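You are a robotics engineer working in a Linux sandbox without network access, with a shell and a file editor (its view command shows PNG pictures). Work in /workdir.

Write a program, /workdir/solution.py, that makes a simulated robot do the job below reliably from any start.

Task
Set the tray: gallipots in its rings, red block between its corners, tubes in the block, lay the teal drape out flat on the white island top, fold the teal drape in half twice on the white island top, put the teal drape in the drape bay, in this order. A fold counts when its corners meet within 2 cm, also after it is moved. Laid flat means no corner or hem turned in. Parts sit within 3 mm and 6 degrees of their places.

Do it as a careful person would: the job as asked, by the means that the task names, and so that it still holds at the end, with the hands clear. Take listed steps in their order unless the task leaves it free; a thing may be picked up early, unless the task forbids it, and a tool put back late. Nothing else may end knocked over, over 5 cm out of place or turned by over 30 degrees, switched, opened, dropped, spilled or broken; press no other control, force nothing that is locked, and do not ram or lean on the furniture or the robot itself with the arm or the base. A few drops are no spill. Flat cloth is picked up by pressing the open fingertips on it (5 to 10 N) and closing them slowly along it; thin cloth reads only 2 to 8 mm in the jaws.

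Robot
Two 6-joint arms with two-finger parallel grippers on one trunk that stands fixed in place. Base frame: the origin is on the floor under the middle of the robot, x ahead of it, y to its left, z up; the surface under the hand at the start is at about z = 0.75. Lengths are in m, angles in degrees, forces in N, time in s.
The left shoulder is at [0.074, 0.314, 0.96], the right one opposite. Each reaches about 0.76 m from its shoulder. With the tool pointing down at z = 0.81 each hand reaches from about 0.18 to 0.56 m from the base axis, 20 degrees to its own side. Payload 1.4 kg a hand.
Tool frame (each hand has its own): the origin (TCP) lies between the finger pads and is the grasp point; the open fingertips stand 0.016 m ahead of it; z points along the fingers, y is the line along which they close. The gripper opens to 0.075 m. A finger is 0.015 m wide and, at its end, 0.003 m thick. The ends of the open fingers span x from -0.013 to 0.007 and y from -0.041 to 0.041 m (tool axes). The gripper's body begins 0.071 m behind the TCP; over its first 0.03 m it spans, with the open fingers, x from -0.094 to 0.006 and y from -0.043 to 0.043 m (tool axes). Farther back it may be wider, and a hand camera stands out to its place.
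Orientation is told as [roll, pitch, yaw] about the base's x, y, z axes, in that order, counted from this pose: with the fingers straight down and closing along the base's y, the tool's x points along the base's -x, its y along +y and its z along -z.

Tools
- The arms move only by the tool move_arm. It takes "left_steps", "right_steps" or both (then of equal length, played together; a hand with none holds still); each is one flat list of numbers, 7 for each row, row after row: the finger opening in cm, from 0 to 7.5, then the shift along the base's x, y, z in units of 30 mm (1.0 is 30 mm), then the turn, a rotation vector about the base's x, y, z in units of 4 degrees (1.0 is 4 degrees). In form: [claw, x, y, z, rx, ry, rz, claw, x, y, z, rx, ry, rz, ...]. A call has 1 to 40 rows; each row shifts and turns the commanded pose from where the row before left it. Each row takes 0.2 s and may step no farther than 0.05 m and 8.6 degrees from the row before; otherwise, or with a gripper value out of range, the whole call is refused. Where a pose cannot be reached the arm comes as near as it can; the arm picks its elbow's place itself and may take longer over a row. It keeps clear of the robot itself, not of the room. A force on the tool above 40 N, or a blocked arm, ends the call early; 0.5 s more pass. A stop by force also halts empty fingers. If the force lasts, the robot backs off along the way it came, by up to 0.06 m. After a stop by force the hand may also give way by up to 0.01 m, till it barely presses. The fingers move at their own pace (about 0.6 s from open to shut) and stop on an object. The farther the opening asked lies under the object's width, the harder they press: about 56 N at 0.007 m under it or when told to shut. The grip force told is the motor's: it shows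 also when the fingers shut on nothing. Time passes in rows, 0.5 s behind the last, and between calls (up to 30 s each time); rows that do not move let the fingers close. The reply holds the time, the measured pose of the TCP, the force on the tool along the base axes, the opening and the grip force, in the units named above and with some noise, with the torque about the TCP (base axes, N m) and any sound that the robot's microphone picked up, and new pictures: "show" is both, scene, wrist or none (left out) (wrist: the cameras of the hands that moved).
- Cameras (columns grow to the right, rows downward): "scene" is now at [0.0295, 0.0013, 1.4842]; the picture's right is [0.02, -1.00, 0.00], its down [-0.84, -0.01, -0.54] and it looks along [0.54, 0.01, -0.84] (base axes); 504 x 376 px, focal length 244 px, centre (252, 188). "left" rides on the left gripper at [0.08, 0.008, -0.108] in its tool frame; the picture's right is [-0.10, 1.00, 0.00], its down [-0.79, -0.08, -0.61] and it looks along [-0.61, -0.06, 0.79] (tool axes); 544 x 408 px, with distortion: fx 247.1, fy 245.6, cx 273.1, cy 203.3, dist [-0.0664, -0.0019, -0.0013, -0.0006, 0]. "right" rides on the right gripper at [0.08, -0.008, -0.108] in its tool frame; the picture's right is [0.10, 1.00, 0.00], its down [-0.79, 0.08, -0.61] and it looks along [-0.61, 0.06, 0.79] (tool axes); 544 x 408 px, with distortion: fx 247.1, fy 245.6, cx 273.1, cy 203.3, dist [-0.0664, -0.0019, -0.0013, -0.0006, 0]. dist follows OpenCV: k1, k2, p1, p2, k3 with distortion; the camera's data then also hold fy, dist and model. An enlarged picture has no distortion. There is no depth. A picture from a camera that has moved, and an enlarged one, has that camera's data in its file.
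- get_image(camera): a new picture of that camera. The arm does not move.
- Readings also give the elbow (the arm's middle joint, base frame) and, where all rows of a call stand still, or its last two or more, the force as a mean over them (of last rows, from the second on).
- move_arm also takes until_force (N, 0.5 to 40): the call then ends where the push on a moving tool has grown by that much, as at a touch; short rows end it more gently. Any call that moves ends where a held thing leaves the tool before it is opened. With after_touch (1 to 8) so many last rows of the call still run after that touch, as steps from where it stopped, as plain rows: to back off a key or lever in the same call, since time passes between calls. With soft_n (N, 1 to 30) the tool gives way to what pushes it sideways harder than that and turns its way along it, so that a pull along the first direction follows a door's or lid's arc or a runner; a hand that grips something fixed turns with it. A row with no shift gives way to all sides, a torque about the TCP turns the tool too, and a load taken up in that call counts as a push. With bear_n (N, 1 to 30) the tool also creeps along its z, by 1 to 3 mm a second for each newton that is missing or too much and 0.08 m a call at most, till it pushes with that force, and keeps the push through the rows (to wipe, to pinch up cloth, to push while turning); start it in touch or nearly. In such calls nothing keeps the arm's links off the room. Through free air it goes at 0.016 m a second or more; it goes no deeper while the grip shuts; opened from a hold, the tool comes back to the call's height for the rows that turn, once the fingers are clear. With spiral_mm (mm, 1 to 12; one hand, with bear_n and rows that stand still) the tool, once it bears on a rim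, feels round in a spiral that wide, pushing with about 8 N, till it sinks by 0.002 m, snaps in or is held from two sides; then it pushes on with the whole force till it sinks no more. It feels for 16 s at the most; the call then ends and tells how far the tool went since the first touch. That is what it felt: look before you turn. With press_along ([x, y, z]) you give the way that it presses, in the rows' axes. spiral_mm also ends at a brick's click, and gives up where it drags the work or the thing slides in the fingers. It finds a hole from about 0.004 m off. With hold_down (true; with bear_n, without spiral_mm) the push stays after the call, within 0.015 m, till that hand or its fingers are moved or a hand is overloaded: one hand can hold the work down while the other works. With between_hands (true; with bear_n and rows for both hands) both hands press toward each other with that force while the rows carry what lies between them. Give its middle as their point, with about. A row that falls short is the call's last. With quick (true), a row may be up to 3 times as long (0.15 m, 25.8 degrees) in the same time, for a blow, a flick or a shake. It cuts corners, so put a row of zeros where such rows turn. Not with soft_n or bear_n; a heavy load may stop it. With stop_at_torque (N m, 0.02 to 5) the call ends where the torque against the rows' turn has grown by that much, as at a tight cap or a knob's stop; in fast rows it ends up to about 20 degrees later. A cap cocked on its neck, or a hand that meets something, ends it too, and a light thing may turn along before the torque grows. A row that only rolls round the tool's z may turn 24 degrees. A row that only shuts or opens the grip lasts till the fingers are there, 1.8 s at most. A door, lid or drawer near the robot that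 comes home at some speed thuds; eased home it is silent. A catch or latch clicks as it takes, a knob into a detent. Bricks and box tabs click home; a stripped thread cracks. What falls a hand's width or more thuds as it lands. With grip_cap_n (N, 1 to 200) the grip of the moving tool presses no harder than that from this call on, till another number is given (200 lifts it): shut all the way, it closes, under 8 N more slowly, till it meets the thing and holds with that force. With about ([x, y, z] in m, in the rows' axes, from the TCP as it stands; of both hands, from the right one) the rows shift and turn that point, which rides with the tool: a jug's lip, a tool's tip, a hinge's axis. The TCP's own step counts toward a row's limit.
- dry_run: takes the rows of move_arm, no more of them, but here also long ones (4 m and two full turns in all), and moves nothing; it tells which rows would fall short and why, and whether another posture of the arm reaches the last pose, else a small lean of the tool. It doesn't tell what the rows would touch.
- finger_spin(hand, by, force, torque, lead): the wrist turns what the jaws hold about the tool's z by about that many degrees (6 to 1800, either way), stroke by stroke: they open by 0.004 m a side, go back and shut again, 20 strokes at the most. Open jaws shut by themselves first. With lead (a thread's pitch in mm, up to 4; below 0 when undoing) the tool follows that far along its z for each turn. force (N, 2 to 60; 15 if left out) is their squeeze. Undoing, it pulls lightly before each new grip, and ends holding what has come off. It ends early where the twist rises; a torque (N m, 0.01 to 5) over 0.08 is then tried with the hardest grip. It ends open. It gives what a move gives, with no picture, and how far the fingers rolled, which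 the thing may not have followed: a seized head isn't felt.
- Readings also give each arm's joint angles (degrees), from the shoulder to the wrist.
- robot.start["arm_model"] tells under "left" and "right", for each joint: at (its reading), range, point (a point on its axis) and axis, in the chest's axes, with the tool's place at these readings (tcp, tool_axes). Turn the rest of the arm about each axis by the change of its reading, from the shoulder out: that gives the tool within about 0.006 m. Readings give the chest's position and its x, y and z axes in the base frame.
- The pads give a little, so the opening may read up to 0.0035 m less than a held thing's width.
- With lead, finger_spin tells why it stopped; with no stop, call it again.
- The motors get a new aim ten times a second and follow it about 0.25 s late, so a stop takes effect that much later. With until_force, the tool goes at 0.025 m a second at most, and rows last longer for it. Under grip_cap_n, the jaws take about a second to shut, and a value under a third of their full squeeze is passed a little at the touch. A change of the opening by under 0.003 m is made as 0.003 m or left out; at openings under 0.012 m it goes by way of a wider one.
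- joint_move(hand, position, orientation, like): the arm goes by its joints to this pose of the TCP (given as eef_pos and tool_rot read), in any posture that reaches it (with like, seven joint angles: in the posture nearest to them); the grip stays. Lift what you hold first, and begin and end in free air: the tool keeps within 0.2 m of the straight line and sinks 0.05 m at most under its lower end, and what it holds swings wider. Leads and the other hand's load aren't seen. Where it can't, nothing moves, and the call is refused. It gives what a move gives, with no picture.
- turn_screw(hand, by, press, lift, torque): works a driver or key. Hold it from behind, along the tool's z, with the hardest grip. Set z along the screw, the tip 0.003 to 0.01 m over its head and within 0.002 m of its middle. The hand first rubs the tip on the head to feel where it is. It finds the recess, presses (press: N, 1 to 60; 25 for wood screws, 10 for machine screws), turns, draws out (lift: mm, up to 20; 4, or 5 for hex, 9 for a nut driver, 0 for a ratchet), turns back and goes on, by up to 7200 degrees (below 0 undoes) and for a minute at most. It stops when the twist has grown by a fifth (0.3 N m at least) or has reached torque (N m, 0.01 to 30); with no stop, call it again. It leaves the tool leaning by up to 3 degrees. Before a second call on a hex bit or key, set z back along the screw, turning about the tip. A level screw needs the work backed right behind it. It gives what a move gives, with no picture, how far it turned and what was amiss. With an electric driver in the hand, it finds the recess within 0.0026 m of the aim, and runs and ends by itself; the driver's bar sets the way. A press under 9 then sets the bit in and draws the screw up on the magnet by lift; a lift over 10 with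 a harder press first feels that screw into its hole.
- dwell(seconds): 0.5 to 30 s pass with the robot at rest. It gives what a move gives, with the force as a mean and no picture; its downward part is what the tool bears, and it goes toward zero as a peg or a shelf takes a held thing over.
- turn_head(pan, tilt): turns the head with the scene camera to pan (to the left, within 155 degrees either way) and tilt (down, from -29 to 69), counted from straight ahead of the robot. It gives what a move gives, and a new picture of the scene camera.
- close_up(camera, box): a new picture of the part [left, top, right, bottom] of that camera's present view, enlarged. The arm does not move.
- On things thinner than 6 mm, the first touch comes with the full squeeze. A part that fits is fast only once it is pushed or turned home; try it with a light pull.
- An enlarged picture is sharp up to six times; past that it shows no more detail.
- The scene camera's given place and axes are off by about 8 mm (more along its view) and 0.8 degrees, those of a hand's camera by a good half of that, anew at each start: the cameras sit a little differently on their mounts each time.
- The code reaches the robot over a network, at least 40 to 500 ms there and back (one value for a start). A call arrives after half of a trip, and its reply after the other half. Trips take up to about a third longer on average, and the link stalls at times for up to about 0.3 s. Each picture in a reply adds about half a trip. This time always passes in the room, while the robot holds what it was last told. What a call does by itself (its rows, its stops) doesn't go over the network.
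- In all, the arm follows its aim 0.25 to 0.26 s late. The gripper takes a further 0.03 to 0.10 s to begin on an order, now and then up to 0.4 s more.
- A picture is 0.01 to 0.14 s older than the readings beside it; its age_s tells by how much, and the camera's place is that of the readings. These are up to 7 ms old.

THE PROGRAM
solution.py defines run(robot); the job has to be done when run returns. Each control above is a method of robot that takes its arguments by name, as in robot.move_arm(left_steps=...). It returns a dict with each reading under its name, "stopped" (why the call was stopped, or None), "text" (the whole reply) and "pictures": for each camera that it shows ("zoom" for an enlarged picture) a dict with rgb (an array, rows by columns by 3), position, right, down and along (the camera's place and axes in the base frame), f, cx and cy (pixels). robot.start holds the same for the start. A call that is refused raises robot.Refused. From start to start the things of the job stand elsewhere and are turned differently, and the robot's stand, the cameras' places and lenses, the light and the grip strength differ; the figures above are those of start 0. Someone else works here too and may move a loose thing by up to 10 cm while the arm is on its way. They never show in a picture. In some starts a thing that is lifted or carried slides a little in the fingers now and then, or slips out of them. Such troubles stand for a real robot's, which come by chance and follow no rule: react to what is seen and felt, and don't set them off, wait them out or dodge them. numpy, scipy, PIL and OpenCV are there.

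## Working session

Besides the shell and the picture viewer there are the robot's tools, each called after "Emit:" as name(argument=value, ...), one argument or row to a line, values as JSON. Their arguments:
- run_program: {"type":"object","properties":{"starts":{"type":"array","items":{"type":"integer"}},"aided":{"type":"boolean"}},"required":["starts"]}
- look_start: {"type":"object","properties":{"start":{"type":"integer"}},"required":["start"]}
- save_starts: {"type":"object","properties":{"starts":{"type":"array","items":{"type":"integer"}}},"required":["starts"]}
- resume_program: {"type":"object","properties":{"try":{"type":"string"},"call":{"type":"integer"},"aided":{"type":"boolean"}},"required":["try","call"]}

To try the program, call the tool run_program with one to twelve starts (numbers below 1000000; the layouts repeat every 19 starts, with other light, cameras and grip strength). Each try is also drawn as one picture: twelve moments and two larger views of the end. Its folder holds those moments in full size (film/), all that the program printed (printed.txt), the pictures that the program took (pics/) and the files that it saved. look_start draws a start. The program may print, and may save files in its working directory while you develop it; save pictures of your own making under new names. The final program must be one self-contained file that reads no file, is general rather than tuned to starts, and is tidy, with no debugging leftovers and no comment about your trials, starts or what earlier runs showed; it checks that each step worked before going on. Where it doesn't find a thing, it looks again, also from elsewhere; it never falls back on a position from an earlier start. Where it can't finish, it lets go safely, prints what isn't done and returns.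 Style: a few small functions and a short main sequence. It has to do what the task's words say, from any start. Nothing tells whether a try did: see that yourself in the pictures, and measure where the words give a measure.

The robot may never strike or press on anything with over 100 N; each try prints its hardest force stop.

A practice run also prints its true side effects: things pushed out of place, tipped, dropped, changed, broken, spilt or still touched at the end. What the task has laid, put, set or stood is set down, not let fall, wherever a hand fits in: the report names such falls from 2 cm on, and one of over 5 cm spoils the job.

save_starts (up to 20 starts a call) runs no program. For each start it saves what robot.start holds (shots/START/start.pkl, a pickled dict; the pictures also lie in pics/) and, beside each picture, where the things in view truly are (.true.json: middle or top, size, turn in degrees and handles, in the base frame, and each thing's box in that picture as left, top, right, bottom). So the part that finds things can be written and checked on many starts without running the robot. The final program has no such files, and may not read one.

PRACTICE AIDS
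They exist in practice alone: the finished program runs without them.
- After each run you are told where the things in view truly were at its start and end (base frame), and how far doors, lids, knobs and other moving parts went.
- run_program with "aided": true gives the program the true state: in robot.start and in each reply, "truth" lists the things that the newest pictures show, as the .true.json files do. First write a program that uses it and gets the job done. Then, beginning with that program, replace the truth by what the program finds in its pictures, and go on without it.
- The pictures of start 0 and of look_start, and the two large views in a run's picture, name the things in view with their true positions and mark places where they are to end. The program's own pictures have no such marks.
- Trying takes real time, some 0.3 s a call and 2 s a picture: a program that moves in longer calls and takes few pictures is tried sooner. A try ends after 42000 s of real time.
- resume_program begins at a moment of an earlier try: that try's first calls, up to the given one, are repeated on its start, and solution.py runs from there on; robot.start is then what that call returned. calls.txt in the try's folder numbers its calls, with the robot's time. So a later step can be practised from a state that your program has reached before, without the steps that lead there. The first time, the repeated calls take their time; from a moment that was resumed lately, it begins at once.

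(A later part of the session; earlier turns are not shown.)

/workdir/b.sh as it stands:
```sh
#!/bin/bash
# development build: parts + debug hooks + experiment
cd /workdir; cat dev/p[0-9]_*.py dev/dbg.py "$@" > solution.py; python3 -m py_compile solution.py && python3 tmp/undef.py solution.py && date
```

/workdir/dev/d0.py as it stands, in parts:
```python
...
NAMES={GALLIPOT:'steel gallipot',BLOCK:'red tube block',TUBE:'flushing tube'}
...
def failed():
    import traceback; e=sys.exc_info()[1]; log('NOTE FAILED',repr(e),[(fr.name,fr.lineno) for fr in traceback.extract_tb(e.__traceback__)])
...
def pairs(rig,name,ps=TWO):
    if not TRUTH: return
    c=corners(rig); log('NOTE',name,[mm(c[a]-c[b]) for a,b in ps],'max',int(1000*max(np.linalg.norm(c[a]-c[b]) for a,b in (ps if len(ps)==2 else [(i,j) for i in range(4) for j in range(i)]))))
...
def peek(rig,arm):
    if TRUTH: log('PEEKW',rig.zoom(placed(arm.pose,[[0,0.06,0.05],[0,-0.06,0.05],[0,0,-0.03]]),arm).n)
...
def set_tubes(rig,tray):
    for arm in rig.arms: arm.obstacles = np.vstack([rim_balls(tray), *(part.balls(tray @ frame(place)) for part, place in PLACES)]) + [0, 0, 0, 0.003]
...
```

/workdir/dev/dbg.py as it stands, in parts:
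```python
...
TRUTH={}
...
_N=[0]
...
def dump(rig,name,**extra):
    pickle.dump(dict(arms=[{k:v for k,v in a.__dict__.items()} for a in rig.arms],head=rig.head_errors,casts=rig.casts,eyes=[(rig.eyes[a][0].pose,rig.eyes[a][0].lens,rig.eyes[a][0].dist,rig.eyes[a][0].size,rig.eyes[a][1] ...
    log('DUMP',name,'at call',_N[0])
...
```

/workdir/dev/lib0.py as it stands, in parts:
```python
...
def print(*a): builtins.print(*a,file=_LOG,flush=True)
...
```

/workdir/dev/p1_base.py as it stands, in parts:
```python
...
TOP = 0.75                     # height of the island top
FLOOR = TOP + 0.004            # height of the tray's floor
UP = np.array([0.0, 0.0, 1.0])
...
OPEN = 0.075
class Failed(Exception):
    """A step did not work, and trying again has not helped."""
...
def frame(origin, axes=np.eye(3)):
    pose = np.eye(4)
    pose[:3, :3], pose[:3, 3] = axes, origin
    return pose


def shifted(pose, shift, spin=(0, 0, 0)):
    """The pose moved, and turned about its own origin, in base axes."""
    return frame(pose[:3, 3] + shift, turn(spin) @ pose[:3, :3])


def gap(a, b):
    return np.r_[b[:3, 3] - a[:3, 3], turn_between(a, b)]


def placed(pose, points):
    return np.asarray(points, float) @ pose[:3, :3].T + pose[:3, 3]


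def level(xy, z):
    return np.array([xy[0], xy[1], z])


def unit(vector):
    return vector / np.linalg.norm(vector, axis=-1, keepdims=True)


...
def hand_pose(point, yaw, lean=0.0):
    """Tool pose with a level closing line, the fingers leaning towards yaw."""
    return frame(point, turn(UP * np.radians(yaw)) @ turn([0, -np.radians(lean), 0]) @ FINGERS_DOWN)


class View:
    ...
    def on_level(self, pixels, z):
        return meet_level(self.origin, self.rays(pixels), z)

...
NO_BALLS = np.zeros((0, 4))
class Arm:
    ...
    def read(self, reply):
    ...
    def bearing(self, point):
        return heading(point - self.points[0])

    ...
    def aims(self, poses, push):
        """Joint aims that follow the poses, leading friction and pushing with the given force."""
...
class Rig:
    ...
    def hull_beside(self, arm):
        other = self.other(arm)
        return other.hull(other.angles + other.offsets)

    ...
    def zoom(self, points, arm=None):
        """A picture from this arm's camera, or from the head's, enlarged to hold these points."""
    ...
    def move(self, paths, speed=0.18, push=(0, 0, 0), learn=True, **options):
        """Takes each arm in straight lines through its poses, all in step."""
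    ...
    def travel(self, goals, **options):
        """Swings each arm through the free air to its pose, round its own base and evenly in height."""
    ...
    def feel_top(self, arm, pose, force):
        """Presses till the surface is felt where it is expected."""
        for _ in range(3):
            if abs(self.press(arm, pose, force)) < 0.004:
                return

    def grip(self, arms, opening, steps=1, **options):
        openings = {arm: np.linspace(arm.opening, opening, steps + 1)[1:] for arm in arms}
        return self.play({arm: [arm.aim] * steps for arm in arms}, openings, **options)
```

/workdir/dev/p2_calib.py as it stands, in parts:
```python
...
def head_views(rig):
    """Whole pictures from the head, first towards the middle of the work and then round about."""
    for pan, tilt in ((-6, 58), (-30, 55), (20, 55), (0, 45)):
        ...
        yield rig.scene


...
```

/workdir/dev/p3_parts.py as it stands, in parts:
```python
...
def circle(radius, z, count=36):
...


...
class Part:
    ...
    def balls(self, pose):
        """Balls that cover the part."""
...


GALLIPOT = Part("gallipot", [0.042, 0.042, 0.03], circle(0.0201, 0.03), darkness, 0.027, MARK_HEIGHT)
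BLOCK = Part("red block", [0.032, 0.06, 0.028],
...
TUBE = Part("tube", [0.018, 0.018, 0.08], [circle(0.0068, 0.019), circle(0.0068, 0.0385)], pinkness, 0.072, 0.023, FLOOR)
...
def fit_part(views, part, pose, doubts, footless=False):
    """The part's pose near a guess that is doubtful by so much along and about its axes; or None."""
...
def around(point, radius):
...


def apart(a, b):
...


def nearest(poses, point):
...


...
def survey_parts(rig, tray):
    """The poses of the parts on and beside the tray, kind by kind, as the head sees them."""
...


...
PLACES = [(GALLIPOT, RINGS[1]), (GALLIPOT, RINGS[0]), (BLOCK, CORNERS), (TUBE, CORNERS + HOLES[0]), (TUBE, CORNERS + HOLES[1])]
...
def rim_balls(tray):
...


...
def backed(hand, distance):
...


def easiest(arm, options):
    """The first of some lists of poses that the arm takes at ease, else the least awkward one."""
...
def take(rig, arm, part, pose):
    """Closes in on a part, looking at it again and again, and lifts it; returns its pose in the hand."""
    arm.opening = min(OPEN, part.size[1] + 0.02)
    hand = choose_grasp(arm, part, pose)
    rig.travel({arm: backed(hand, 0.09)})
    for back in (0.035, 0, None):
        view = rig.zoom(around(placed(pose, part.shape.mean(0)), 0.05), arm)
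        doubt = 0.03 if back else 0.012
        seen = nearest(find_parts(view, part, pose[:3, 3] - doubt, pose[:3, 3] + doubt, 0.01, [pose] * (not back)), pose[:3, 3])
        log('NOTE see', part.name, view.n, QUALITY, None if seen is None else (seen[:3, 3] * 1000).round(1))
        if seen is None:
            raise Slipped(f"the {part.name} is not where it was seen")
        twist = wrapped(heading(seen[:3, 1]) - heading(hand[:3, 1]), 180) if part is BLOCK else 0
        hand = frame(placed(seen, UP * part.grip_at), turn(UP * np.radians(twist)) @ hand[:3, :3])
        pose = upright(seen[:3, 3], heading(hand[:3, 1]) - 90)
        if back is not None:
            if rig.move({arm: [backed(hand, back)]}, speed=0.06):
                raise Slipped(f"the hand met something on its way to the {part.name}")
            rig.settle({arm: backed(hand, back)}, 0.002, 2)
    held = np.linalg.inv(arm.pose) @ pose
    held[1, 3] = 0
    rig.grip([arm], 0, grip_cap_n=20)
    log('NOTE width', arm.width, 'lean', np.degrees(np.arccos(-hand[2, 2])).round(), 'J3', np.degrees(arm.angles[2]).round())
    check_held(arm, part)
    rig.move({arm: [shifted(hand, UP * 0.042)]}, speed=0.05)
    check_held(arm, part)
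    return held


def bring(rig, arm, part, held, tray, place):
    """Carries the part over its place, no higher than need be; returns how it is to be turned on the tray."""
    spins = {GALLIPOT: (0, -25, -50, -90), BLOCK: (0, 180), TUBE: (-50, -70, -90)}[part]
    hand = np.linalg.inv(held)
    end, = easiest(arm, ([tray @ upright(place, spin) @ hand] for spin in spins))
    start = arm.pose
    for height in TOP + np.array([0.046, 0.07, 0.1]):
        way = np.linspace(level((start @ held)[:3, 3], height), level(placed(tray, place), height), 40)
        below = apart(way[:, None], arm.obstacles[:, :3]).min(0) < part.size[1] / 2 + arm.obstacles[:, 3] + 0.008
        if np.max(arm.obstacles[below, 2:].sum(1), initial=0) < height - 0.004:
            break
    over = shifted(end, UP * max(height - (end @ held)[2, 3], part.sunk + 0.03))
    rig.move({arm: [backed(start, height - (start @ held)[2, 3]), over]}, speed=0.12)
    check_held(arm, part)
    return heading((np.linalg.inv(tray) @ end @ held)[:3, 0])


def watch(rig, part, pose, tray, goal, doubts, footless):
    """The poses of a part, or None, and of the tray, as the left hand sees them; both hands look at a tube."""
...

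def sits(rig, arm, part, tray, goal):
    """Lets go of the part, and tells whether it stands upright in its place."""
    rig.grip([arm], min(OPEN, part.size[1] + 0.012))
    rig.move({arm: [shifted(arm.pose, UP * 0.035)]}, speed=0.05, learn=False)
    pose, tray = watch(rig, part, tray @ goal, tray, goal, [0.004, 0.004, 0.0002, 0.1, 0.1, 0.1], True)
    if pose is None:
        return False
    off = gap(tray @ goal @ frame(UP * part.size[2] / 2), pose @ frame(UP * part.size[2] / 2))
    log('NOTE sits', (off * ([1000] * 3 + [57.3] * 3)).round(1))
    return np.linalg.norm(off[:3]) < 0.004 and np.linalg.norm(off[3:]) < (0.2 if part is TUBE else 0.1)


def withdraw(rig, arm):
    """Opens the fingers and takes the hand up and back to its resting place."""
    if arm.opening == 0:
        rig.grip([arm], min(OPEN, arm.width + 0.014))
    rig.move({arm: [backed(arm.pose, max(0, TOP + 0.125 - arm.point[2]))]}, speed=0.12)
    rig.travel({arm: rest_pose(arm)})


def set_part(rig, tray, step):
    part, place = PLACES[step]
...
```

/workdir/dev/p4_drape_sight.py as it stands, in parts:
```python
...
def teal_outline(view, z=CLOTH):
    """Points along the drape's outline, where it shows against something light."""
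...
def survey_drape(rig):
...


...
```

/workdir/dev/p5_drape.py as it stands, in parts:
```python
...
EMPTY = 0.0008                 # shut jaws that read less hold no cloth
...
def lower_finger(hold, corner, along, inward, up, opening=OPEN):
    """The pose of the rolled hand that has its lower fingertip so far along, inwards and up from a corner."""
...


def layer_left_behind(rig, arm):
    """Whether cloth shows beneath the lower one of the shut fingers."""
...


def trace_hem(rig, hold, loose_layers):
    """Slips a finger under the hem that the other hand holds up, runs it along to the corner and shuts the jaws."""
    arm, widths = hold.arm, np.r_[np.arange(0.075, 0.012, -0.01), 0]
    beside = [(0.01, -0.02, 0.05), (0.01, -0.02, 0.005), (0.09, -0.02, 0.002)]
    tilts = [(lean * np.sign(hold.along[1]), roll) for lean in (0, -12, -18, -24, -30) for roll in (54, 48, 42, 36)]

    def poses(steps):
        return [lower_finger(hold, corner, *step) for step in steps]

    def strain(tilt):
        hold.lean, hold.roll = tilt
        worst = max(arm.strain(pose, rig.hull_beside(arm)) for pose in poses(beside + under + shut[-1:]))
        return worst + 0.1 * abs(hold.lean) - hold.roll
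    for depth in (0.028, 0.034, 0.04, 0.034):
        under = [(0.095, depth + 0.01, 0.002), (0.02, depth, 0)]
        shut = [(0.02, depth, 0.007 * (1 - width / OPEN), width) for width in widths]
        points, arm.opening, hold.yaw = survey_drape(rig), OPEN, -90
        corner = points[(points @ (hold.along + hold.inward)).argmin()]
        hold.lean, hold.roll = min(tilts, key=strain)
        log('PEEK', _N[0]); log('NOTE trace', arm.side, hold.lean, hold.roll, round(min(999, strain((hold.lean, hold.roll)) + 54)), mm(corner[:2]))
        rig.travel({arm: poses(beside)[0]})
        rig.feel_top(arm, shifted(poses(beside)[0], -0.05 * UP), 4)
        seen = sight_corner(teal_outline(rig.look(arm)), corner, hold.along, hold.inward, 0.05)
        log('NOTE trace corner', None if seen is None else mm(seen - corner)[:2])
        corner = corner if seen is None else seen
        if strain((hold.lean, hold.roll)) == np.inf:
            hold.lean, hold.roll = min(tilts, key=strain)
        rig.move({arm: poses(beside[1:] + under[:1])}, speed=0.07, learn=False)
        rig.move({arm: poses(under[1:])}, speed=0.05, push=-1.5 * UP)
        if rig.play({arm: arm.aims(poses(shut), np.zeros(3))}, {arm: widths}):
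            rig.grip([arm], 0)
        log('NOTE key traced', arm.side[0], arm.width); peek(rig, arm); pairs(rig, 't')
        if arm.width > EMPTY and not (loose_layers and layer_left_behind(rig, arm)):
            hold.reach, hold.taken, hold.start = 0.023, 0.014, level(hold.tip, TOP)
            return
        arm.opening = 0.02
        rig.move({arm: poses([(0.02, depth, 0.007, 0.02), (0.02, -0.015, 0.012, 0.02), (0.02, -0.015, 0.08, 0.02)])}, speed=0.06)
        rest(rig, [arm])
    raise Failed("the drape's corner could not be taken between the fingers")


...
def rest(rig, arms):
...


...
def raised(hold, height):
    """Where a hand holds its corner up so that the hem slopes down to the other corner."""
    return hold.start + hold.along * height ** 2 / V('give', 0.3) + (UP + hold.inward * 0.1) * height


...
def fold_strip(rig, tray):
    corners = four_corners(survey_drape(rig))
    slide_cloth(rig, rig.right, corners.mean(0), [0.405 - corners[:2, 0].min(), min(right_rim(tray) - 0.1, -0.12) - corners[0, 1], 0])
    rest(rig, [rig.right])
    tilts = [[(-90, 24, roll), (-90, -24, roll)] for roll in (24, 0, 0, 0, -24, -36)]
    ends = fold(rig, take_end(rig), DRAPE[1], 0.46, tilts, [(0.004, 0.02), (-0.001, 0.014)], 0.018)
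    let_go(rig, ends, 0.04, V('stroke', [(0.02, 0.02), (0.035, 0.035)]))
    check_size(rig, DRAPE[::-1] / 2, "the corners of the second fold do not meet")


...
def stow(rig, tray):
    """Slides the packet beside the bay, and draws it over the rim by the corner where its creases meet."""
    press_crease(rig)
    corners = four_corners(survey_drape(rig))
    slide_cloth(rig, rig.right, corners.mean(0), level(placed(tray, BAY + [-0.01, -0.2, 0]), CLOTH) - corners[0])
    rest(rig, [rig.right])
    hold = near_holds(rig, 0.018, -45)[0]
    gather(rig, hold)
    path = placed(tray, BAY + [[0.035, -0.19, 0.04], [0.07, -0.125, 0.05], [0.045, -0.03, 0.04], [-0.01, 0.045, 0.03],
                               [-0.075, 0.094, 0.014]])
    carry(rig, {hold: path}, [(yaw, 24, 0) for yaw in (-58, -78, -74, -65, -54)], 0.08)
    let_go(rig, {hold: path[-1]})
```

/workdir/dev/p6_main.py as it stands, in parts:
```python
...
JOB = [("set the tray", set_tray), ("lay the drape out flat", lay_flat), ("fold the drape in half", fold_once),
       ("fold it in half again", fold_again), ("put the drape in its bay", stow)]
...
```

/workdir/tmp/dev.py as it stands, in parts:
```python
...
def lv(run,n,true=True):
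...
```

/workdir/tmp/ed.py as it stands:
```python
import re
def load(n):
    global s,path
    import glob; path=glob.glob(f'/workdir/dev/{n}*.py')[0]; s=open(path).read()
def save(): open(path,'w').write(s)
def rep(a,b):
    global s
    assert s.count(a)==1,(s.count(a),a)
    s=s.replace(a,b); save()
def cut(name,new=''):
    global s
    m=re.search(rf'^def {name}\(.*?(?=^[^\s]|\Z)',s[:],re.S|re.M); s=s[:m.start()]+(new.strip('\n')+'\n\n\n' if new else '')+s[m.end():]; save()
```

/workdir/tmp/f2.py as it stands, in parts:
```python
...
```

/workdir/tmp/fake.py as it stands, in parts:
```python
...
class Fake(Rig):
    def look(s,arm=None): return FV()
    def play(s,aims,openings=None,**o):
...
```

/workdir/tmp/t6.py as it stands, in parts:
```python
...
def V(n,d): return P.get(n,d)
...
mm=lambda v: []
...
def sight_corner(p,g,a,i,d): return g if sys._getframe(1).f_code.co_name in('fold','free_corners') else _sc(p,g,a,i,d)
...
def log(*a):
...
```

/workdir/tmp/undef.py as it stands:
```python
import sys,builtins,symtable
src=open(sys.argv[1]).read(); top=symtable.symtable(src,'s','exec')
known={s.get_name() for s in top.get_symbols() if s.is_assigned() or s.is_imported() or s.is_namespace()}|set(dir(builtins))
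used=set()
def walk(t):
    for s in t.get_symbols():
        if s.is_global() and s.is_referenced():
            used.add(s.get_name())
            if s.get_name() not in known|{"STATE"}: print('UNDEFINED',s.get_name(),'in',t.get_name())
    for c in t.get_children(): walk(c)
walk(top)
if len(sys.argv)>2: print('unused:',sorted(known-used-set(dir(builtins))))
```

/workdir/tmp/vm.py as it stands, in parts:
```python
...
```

View /workdir/tmp/m.png

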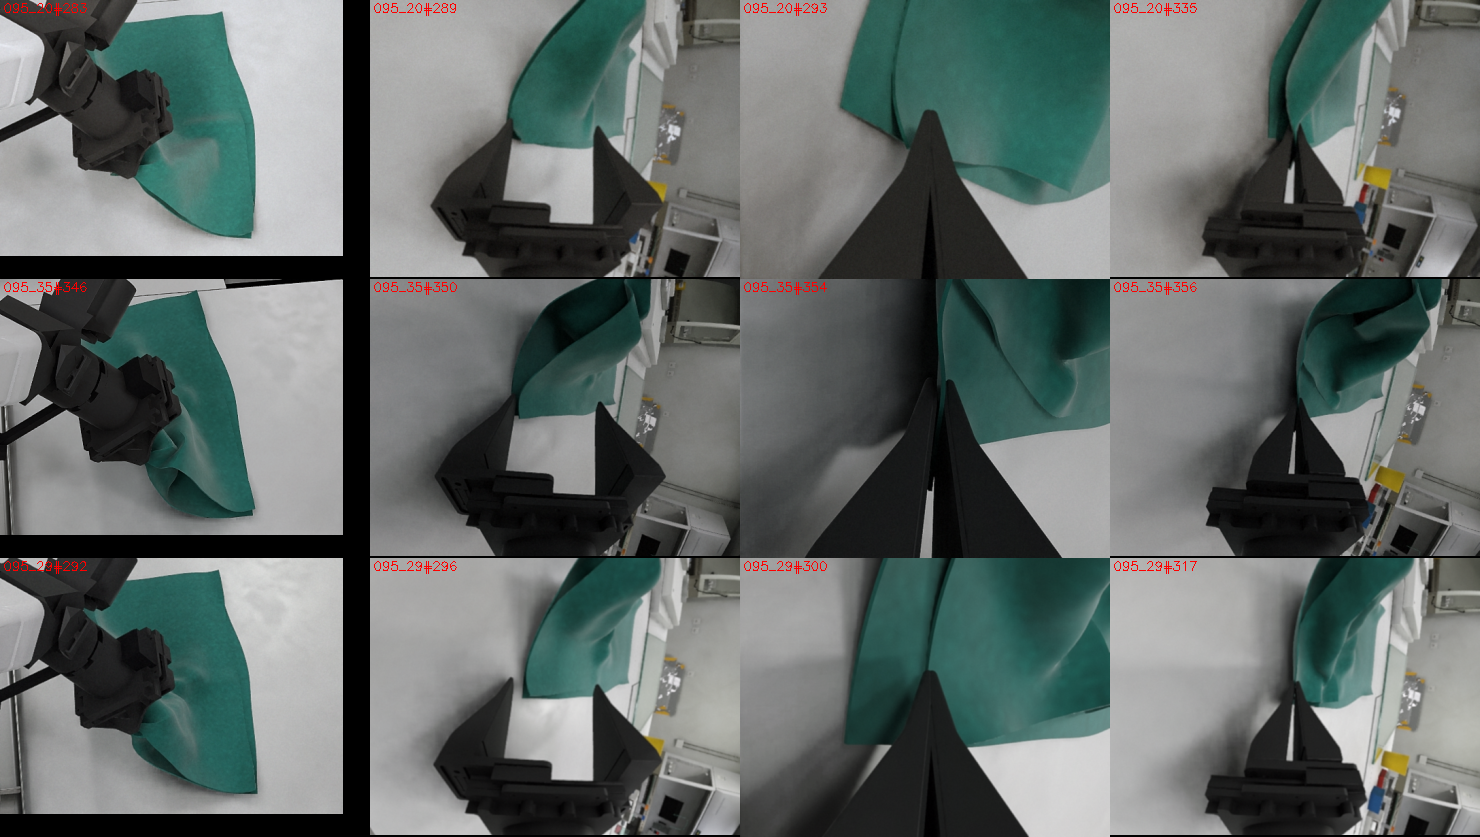

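```bash
cd /workdir && python3 tmp/f2.py 095; a=""; for s in 25 29 32 33 34; do n=$(grep -B3 -E "NOTE (fold_again|stow)" runs/095_start$s/log.txt | grep PEEK | sed 's/.* //' | paste -sd,); a="$a 095_$s:$n"; done; python3 tmp/vm.py 4 0.68 $a; cat tmp/t6.py
```

```text
095_start25 D [ 457 -275] L [-36, -24, 15] [0.06, -0.41, -0.91] R [-27, 25, 17] [-0.33, 0.44, -0.83] pre B [-23   7  32] C [-25   4  28] post B [0 2 3] C [-6  7  6] dD [1 0]
     ['right([-1,25],[-7,-2])', 'leftNone', 'right([3,0],[-4,-3])', 'left([9,0],[14,189])', 'right([1,0],[-4,-3])', 'left([-1,0],[13,189])']
095_start29 D [ 467 -258] L [-36, -23, 16] [-0.03, -0.41, -0.91] R [-23, 24, 17] [-0.42, 0.44, -0.8] pre B [-26   7  37] C [-27  -4  38] post B [-8  3  3] C [-12  -3   5] dD [ 0 -1]
     ['right([0,27],[-12,-9])', 'leftNone', 'right([1,1],[-11,-8])', 'left([5,0],[8,186])', 'right([0,1],[-11,-7])', 'left([-1,0],[7,187])']
095_start32 D [ 493 -226] L [-31, -30, 10] [-0.12, -0.43, -0.9] R [-31, 18, 19] [-0.38, 0.37, -0.85] pre B [-30  -8  49] C [-34 -15  40] post B [5 0 2] C [-6 -7  6] dD [0 0]
     ['right([-6,12],[-7,-3])', 'leftNone', 'right([1,-2],[-6,-6])', 'left([8,-3],[-35,179])', 'right([1,-1],[-5,-6])', 'left([0,0],[-36,179])']
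095_start33 D [ 471 -302] L [-35, -29, 17] [-0.02, -0.42, -0.91] R [-31, 28, 24] [-0.47, 0.47, -0.75] pre B [-43   4  28] C [-39   0  37] post B [ 0 14  2] C [ 2 11 12] dD [31 -1]
     ['right([-25,41],[-14,6])', 'leftNone', 'right([6,-5],[-9,2])', 'left([2,-1],[-17,190])', 'right([2,0],[-7,2])', 'left([-3,2],[-21,192])']
095_start34 D [ 475 -329] L [-36, -30, 15] [0.18, -0.44, -0.88] R [-28, 26, 16] [-0.36, 0.43, -0.83] pre B [-24   1  40] C [-26   2  38] post B [1 0 2] C [-6  6  6] dD [3 2]
     ['right([-12,14],[-27,-3])', 'leftNone', 'right([4,-4],[-16,-6])', 'left([2,-3],[-18,189])', 'right([2,-1],[-14,-7])', 'left([0,0],[-18,190])']
095_start35 D [ 479 -213] L [-35, -27, 17] [0.0, -0.4, -0.92] R [-29, 23, 17] [-0.4, 0.58, -0.71] pre B [-86  87   2] C [-32 -10  25] post B [-87  86   2] C [-24 -13  23] dD [1 1]
     ['right([1,-7],[-17,-15])', 'leftNone', 'right([0,-1],[-17,-16])', 'leftNone', 'right([0,-1],[-16,-17])', 'leftNone']
exec(open('/workdir/tmp/fake.py').read())
Fake.call=lambda s,*a,**k: None
Fake.zoom=lambda s,*a,**k: FV()
import os; P=eval(os.environ.get("PP","{}")); FREE=[0]; _N=[0]
def V(n,d): return P.get(n,d)
hang=layer_left_behind=unroll_hem=corners=pairs=note_release=note_free=peek=stage=mm=check_size=lambda *a: None
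mm=lambda v: []
_sc=sight_corner
def sight_corner(p,g,a,i,d): return g if sys._getframe(1).f_code.co_name in('fold','free_corners') else _sc(p,g,a,i,d)
def attempt(name,f,*a):
    t=time.time()
    try: f(*a); print('  ',name,'ok %.1fs'%(time.time()-t))
    except Failed as e:
        import traceback; print('  ',name,'FAILED',e,[fr.name for fr in traceback.extract_tb(e.__traceback__)][1:])
def log(*a):
    if a[0] and 'gather' in a[0]: print(a[1],a[4],end=' ')
    if a[0]=='NOTE trace': print(*a[1:],end=' ')
for run,xy in (('036_start14',(.428,.08)),('036_start5',(.478,.13)),('036_start17',(.428,.23)),('036_start5',(.478,.23))):
    print('\n',run,xy); y0=xy[1]-.13
    nr=max(.24,xy[0]-.203)
    for name,f,c in (('spread',spread,rect(.3,y0-.09,.21,.353)),('fold1',fold_once,rect(max(.262,xy[0]-.202),y0-.037,.41,.353)),('turn',turn_strip,rect(nr,y0-.037,.205,.353)),('fold2',fold_strip,rect(.385,min(y0-.1,-.065)+.001,.353,.205)),
        ('press2',lambda r,t:press_crease(r),rect(.28,y0-.1,.17,.205)),('stow',stow,rect(xy[0]+.045,y0-.07,.177,.205))):
        if sys.argv[1:] and name not in sys.argv[1:]: continue
        rig,tray=fake(run,xy); CL[0]=c; attempt(name,f,rig,tray)
```

View /workdir/tmp/m.png

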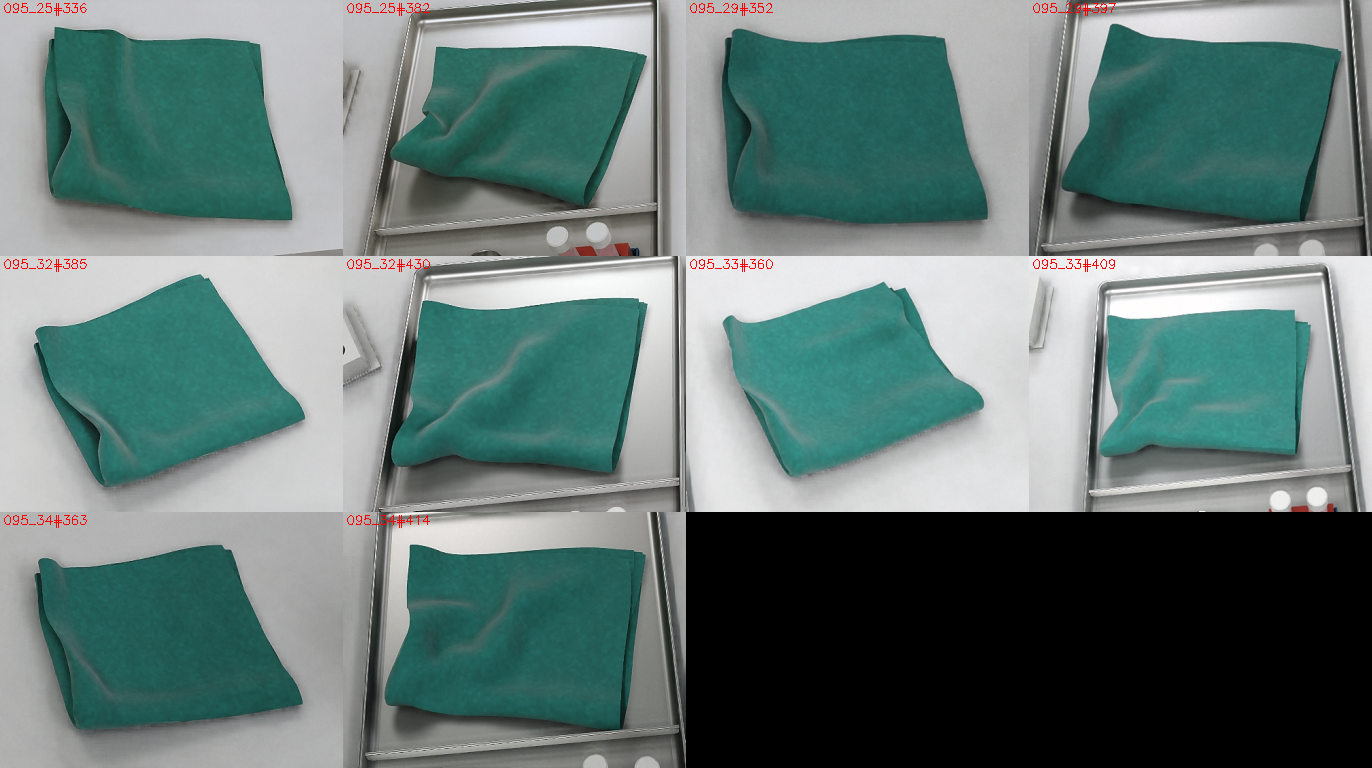

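```bash
cd /workdir
python3 - <<'E'
exec(open('tmp/ed.py').read())
load('p5')
cut('trace_hem','''
def trace_hem(rig, hold, loose_layers):
    """Slips a finger under the hem that the other hand holds up, runs it along to the corner and shuts the jaws."""
    arm, widths, beside = hold.arm, np.r_[np.arange(0.075, 0.012, -0.01), 0], (0.01, -0.032, 0.05)
    tilts = [(lean * np.sign(hold.along[1]), roll) for lean in (0, -12, -18, -24, -30) for roll in (54, 48, 42, 36)]
    ways = [(entry, *tilt) for entry in (0.125, 0.11, 0.095) for tilt in tilts]

    def poses(*steps):
        return [lower_finger(hold, corner, *step) for step in steps]

    def dive(entry):
        return poses((entry, -0.015, 0.04), (entry, 0.005, 0.012), (entry, depth + 0.025, 0.009))

    def strain(way):
        entry, hold.lean, hold.roll = way
        worst = max(arm.strain(pose, rig.hull_beside(arm)) for pose in dive(entry) + poses((*beside[:2], 0), shut[-1]))
        return worst + 0.1 * abs(hold.lean) - hold.roll - 1000 * entry
    for depth in (0.028, 0.034, 0.04, 0.034):
        shut = [(0.02, depth, 0.007 * (1 - width / OPEN), width) for width in widths]
        points, arm.opening, hold.yaw = survey_drape(rig), OPEN, -90
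        corner = points[(points @ (hold.along + hold.inward)).argmin()]
        entry, hold.lean, hold.roll = min(ways, key=strain)
        log('PEEK', _N[0]); log('NOTE trace', arm.side[0], entry, hold.lean, hold.roll, round(min(999, strain((entry, hold.lean, hold.roll)) + hold.roll + 1000 * entry)), mm(corner[:2]))
        rig.travel({arm: poses(beside)[0]})
        rig.feel_top(arm, poses((*beside[:2], 0))[0], 4)
        seen = sight_corner(teal_outline(rig.look(arm)), corner, hold.along, hold.inward, 0.05)
        log('NOTE trace corner', None if seen is None else mm(seen - corner)[:2])
        corner = corner if seen is None else seen
        entry, hold.lean, hold.roll = min(ways, key=strain)
        stopped = (rig.move({arm: [shifted(arm.pose, UP * 0.02), *dive(entry)]}, speed=0.08, learn=False)
                   or rig.move({arm: poses((0.085, depth + 0.014, 0), shut[0])}, speed=0.05, push=-1.5 * UP))
        if not stopped:
            if rig.play({arm: arm.aims(poses(*shut), np.zeros(3))}, {arm: widths}):
                rig.grip([arm], 0)
            log('NOTE key traced', arm.side[0], arm.width); peek(rig, arm); pairs(rig, 't')
            if arm.width > EMPTY and not (loose_layers and layer_left_behind(rig, arm)):
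                hold.reach, hold.taken, hold.start = 0.023, 0.014, level(hold.tip, TOP)
                return
            arm.opening = 0.02
        rig.move({arm: [shifted(arm.pose, UP * up - hold.inward * back) for back, up in ((0, 0.008), (0.04, 0.013), (0.04, 0.08))]}, speed=0.06)
        rest(rig, [arm])
    raise Failed("the drape's corner could not be taken between the fingers")
''')
rep("(UP + hold.inward * 0.1)","(UP + hold.inward * V('lift_in', 0.4))")
rep("[(0.004, 0.02), (-0.001, 0.014)]","[(0.005, 0.021), (-0.005, 0.011)]")
rep("V('stroke', [(0.02, 0.02), (0.035, 0.035)])","[(0.02, 0.022), (0.035, 0.037)]")
rep("[-0.01, 0.045, 0.03],\n                               [-0.075, 0.094, 0.014]]","[-0.002, 0.043, 0.03],\n                               [-0.063, 0.09, 0.014]]")
E
python3 tmp/t6.py fold2
```

```text
 036_start14 (0.428, 0.08)
l 36 r 0.125 -24.0 54 6 [] l 0.11 30.0 42 18 []    left J3 34 trace_hem<take_end<fold_strip<attempt
   fold2 ok 11.5s

 036_start5 (0.478, 0.13)
l 36 r 0.125 -24.0 54 6 [] l 0.125 18.0 54 4 []    fold2 ok 8.7s

 036_start17 (0.428, 0.23)
l 42 r 0.125 -24.0 54 6 [] l 0.125 18.0 54 2 []    fold2 ok 8.8s

 036_start5 (0.478, 0.23)
l 42 r 0.125 -24.0 54 6 [] l 0.125 18.0 54 2 []    fold2 ok 5.6s
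```

```bash
cd /workdir && cat dev/dbg.py; python3 - <<'E'
import json,glob
d=json.load(open(glob.glob('shots/0/pics/*scene*.true.json')[0]))
d=d if isinstance(d,list) else d.get('things',d)
print([t for t in d if 'gallipot' in t['name']][0])
E
cat > tmp/r1.py <<'E'
exec(open('/workdir/tmp/dev.py').read())
import re
Q=[0]
def log(*a): pass
def quality(s): Q[0]=int(min(s))
for d in sorted(glob.glob('/workdir/runs/095*')):
    run=d.split('/')[-1]; T=open(d+'/log.txt').read().split('DUMP part1')[0]
    for m in list(re.finditer(r'NOTE place (\d+)[^\n]*\nNOTE part[^\n]*\nNOTE +true-est.* tilt (\d+)\nNOTE sits',T))[:2]:
        v=lv(run,int(m[1])); c=v.on_level([v.size/2],FLOOR+0.02)[0]; out=[]
        for r in (0.0203,0.0201,0.0199,0.0197):
            GALLIPOT.shape=circle(r,0.03)
            p=fit_part([v],GALLIPOT,frame(level(c,FLOOR)),[.004,.004,.0002,.1,.1,.1],True); out.append(Q[0])
        print(run[-2:],m[1],'t',m[2],out,end='; ')
E
python3 tmp/r1.py
```

```text
# ---- development only
import builtins, pickle, time, sys
np.set_printoptions(precision=4,suppress=True,linewidth=200)
_LOG=open("log.txt","w")
def log(*a):
    if a[0] is not None: builtins.print(*a,file=_LOG,flush=True)
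QUALITY=[]
def quality(spare): QUALITY[:] = np.round(spare).astype(int).tolist()
TRUTH={}
_call=Rig.call
_N=[0]
_T=[time.process_time()]
def call(self,tool,**kw):
    cpu=time.process_time()-_T[0]
    r=_call(self,tool,**kw); _N[0]+=1; _T[0]=time.process_time()
    if r.get('truth'):
        names={t['name'] for t in r['truth']}
        for n in names: TRUTH[n]=[t for t in r['truth'] if t['name']==n]
    s=f"#{_N[0]} {tool} t={r.get('time')}"+(f" cpu={cpu:.1f}" if cpu>1 else '')
    for a in self.arms:
        if a.side+'_steps' in kw:
            e=''
            if hasattr(a,'goal'): e='err '+str(((a.forward(a.angles)[0]-a.forward(a.goal)[0])[:3,3]*1000).round(1))+str(np.degrees(a.angles-a.goal).round(1))
            s+=f" | {a.side[0]} n={len(kw[a.side+'_steps'])//7} at {a.point} {e} F{a.force} w={a.width} g={r[a.side+'_grasp_force']}"
    s+=' '+str({k:v for k,v in kw.items() if not k.endswith('_steps')} or '')
    extra=[l for l in r['text'].split('\n') if not l.startswith(('time','left_','right_','chest','head','left joints','right joints')) and 'times; it has' not in l]
    log(s,*extra)
    return r
Rig.call=call
_view=Rig.view
VIEWS=[]
def view(self,picture,arm=None):
    v=_view(self,picture,arm); v.n=_N[0]
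    pickle.dump(dict(n=_N[0],picture={k:x for k,x in picture.items()},pose=v.pose,side=arm and arm.side,tool=arm.pose if arm else None,width=arm.width if arm else None,arms=[a.pose for a in self.arms],state=[{k:x for k,x in a.__dict__.items()} for a in self.arms],head=self.head_errors,cast=self.casts[arm.side if arm else 'scene'],truth=dict(TRUTH)),open(f'view_{_N[0]:03d}.pkl','wb'))
    return v
Rig.view=view
def dump(rig,name,**extra):
    pickle.dump(dict(arms=[{k:v for k,v in a.__dict__.items()} for a in rig.arms],head=rig.head_errors,casts=rig.casts,eyes=[(rig.eyes[a][0].pose,rig.eyes[a][0].lens,rig.eyes[a][0].dist,rig.eyes[a][0].size,rig.eyes[a][1]) for a in rig.arms],n=_N[0],**extra),open(name+'.pkl','wb'))
    log('DUMP',name,'at call',_N[0])
def drape_truth(rig):
    t=TRUTH.get('teal drape')
    if t: log('DRAPE',{k:v for k,v in t[0].items() if k not in('name','corners')}); return np.array(t[0]['own_corners'])

def restore(robot):
    import base64
    sts=[pickle.loads(base64.b64decode(x)) for x in STATE]
    st=min(sts,key=lambda st:sum(np.abs(np.radians(robot.start[d['side']+'_joint angles'])[JOINTS]-d['angles']).sum() for d in st['arms'])+abs(st['time']-robot.start['time'])*(0.01 if st['time'] else 0))
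    rig=Rig.__new__(Rig); rig.robot=robot; rig.arms=[]
    for d in st['arms']:
        a=Arm.__new__(Arm); a.obstacles=np.zeros((0,4)); a.__dict__.update(d); rig.arms.append(a)
    rig.left,rig.right=rig.arms; rig.head_errors=st['head']; _N[0]=st['n']
    rig.casts=st.get('casts') or {c:np.ones(3) for c in('scene','left','right')}
    rig.eyes={}
    for a,e in zip(rig.arms,st.get('eyes',[None,None])):
        if e is None: rig.eyes[a]=(rig.look(a),a.pose); continue
        v=View.__new__(View); v.pose,v.lens,v.dist,v.size=e[:4]; rig.eyes[a]=(v,e[4])
    rig.look()
    return rig,st
def corners(rig=None):
    if not TRUTH: return np.zeros((4,3))
    if rig: rig.look()
    t=TRUTH['teal drape'][0]; c=np.array(t['own_corners'])
    log('DRAPE',(c[:,:3]*1000).round().astype(int).tolist(),{k:v for k,v in t.items() if k not in('name','corners','own_corners','box','centre','size')})
    return c
def snap(rig,pts=None):
    c=corners(rig) if pts is None else pts
    m=np.array(TRUTH['teal drape'][0]['centre']); pts=np.vstack([c,m])
    return rig.zoom(np.vstack([pts+[0.06,0.06,0],pts-[0.06,0.06,0]]))

_clear=Rig.clearance
def clearance(self,aims):
    c=_clear(self,aims)
    if c<0.03: log('NOTE key clearance',round(c,3))
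    for a,L in aims.items():
        ob=min(ball_gap(a.hull(q+a.offsets),a.obstacles[a.obstacles[:,2]>TOP+0.015]) for q in L)
        if ob<0.004: log('NOTE key obstacle',a.side[0],round(ob,3),_N[0]+1)
    return c
Rig.clearance=clearance
{'name': 'steel gallipot', 'centre': [0.287, 0.375, 0.765], 'size': [0.042, 0.042, 0.03], 'yaw': -32.0, 'tilt': 0, 'foot_top_z': [0.75, 0.78], 'box': [122, 235, 140, 251]}
20 48 t 0 [7, 9, 18, 18]; 20 78 t 0 [3, 3, 3, 0]; 21 46 t 0 [15, 24, 25, 24]; 21 92 t 10 [10, 12, 12, 17]; 25 56 t 0 [57, 59, 50, 44]; 25 88 t 0 [58, 55, 47, 41]; 26 62 t 10 [-1, -2, 0, -4]; 29 53 t 0 [44, 45, 44, 29]; 29 84 t 3 [8, 1, 55, 45]; 30 49 t 0 [45, 49, 53, 43]; 30 80 t 10 [38, 35, 27, 32]; 32 52 t 0 [54, 56, 44, 41]; 32 80 t 10 [35, 30, 29, 22]; 33 54 t 0 [43, 48, 47, 40]; 33 86 t 10 [10, 13, 16, 15]; 34 54 t 0 [47, 46, 43, 37]; 34 89 t 0 [45, 49, 2, 1]; 35 50 t 0 [51, 52, 55, 46]; 35 87 t 10 [33, 36, 32, 27]; 36 63 t 0 [49, 48, 45, 40]; 36 96 t 11 [0, 2, 0, 0]; 
```

```bash
cd /workdir && python3 - <<'E'
exec(open('tmp/ed.py').read())
load('p5')
rep("- hold.roll - 1000 * entry\n","- hold.roll - (1000 if loose_layers else 400) * entry\n")
rep("round(min(999, strain((entry, hold.lean, hold.roll)) + hold.roll + 1000 * entry)), ","")
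load('p3')
rep("circle(0.0201, 0.03)","circle(0.0199, 0.03)")
rep("shifted(hand, UP * 0.042)]","shifted(hand, UP * (0.042 if part is TUBE else 0.03))]")
rep("np.array([0.046, 0.07, 0.1])","np.array([0.03, 0.05, 0.07, 0.1])")
rep("part.sunk + 0.03))","part.sunk + (0.03 if part is TUBE else 0.02)))")
rep("backed(start, height - (start @ held)[2, 3])","backed(start, max(0, height - (start @ held)[2, 3]))")
cut('sits','''
def sits(rig, arm, part, tray, goal):
    """Lets go of the part, and tells whether it stands in its place; one that leans on the rim is nudged in."""
    hand, top = arm.pose, frame(UP * min(part.size[2], 0.04))
    shift, tilt = (0.004, 0.2) if part is TUBE else (0.0019, 0.065)
    for _ in range(4):
        rig.grip([arm], min(OPEN, part.size[1] + 0.012))
        rig.move({arm: [shifted(hand, UP * 0.035)]}, speed=0.05, learn=False)
        pose, tray = watch(rig, part, tray @ goal, tray, goal, [0.004, 0.004, 0.0002, 0.1, 0.1, 0.1], True)
        off = np.ones(6) if pose is None else gap(tray @ goal @ top, pose @ top)
        log('NOTE sits', (off * ([1000] * 3 + [57.3] * 3)).round(1))
        if np.linalg.norm(off[:2]) < shift and np.linalg.norm(off[3:]) < tilt:
            return True
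        if part is TUBE or np.linalg.norm(off[:2]) > 0.008:
            break
        log('NOTE key nudge')
        rig.move({arm: [hand]}, speed=0.05, learn=False)
        rig.grip([arm], 0)
        rig.move({arm: [shifted(arm.pose, unit(level(off, 0)) * 0.004)]}, speed=0.02, learn=False)
    return False
''')
E
cat > dev/e42.py <<'E'
P['play']=0.04
def record(rig,tray,part,near):
    arm=rig.left
    for _ in head_views(rig): break
    f=survey_parts(rig,tray); n=_N[0]
    T=TRUTH[NAMES[part]]; t=max(T,key=lambda t:min(np.linalg.norm(np.array(t['centre'])-c) for c in near))
    off=tray[:3,3]-level(np.array(TRUTH['transfer tray'][0]['centre'])+[-0.1277,-0.0012,0],FLOOR); c=np.array(t['centre'])+off
    log('NOTE key dropped',part.name,mm(c-tray[:3,3]),'tilt',t['tilt'],'yaw',t['yaw'],'survey',n,[mm(p[:2,3]-tray[:2,3]) for p in f[part]])
    dump(rig,f'drop{n}',tray=tray,c=c,t=t)
    if c[2]<0.7: return
    rig.zoom(placed(tray,[[-0.07,0.15,0],[0.1,-0.15,0]])); rig.zoom(around(c,0.03))
    arm.opening=0.07
    for dy,lean,back in ((0,0,0.09),(-50,0,0.06),(0,30,0.07)):
        try:
            h=easiest(arm,([backed(hand_pose(c+UP*0.012,arm.bearing(c)+dy,lean+l),back)] for l in range(0,30,5)))[0]
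            rig.travel({arm:h}); rig.zoom(around(c,0.05),arm)
        except Failed: pass
    withdraw(rig,arm)
def drops(rig,tray):
    rng=np.random.default_rng(int(abs(tray[0,3])*1e6)); arm=rig.left
    f=survey_parts(rig,tray); off=tray[:3,3]-level(np.array(TRUTH['transfer tray'][0]['centre'])+[-0.1277,-0.0012,0],FLOOR)
    pots=[nearest(f[GALLIPOT],np.array(t['centre'])+off) for t in TRUTH['steel gallipot']]
    for k,pose in enumerate(pots):
        part=GALLIPOT; near=[np.array(t['centre']) for t in TRUTH[NAMES[part]]]
        arm.obstacles=np.vstack([rim_balls(tray),*(kind.balls(p) for kind in f for p in f[kind] if apart(p[:3,3],pose[:3,3])>0.02 and not(k and kind is GALLIPOT))])
        try: held=take(rig,arm,part,pose)
        except Slipped: failed(); withdraw(rig,arm); continue
        a=arm.pose; way=level(placed(tray,PLACES[k][1])-arm.point,0)
        if k==1 and rng.random()<0.7:
            p=level(pose[:3,3]+[0,-0.13*(rng.random()<0.4),0],TOP+0.08); arm.obstacles=NO_BALLS
            try:
                h=easiest(arm,([hand_pose(p,arm.bearing(p)+y,72)] for y in rng.permutation([-80,-60,-30,0,30,60])))[0]
                rig.move({arm:[shifted(a,UP*0.05),shifted(h,UP*0.03),h]},speed=0.1)
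            except Failed: failed()
            rig.grip([arm],0.05)
        else:
            n=int(np.linalg.norm(way)/0.024)+1; j=rng.integers(n//3,n+1)
            rig.play({arm:arm.aims([shifted(a,way*(i+1)/n) for i in range(min(n,j+1))],np.zeros(3))},{arm:[0 if i<j-1 else 0.05 for i in range(n)]})
        withdraw(rig,arm); record(rig,tray,part,near)
    set_tubes(rig,tray); rig.grip([rig.left], OPEN, grip_cap_n=200)
JOB[0]=('x',drops)
E
./b.sh dev/d0.py dev/e42.py
```

```text
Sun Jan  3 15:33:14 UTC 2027
```

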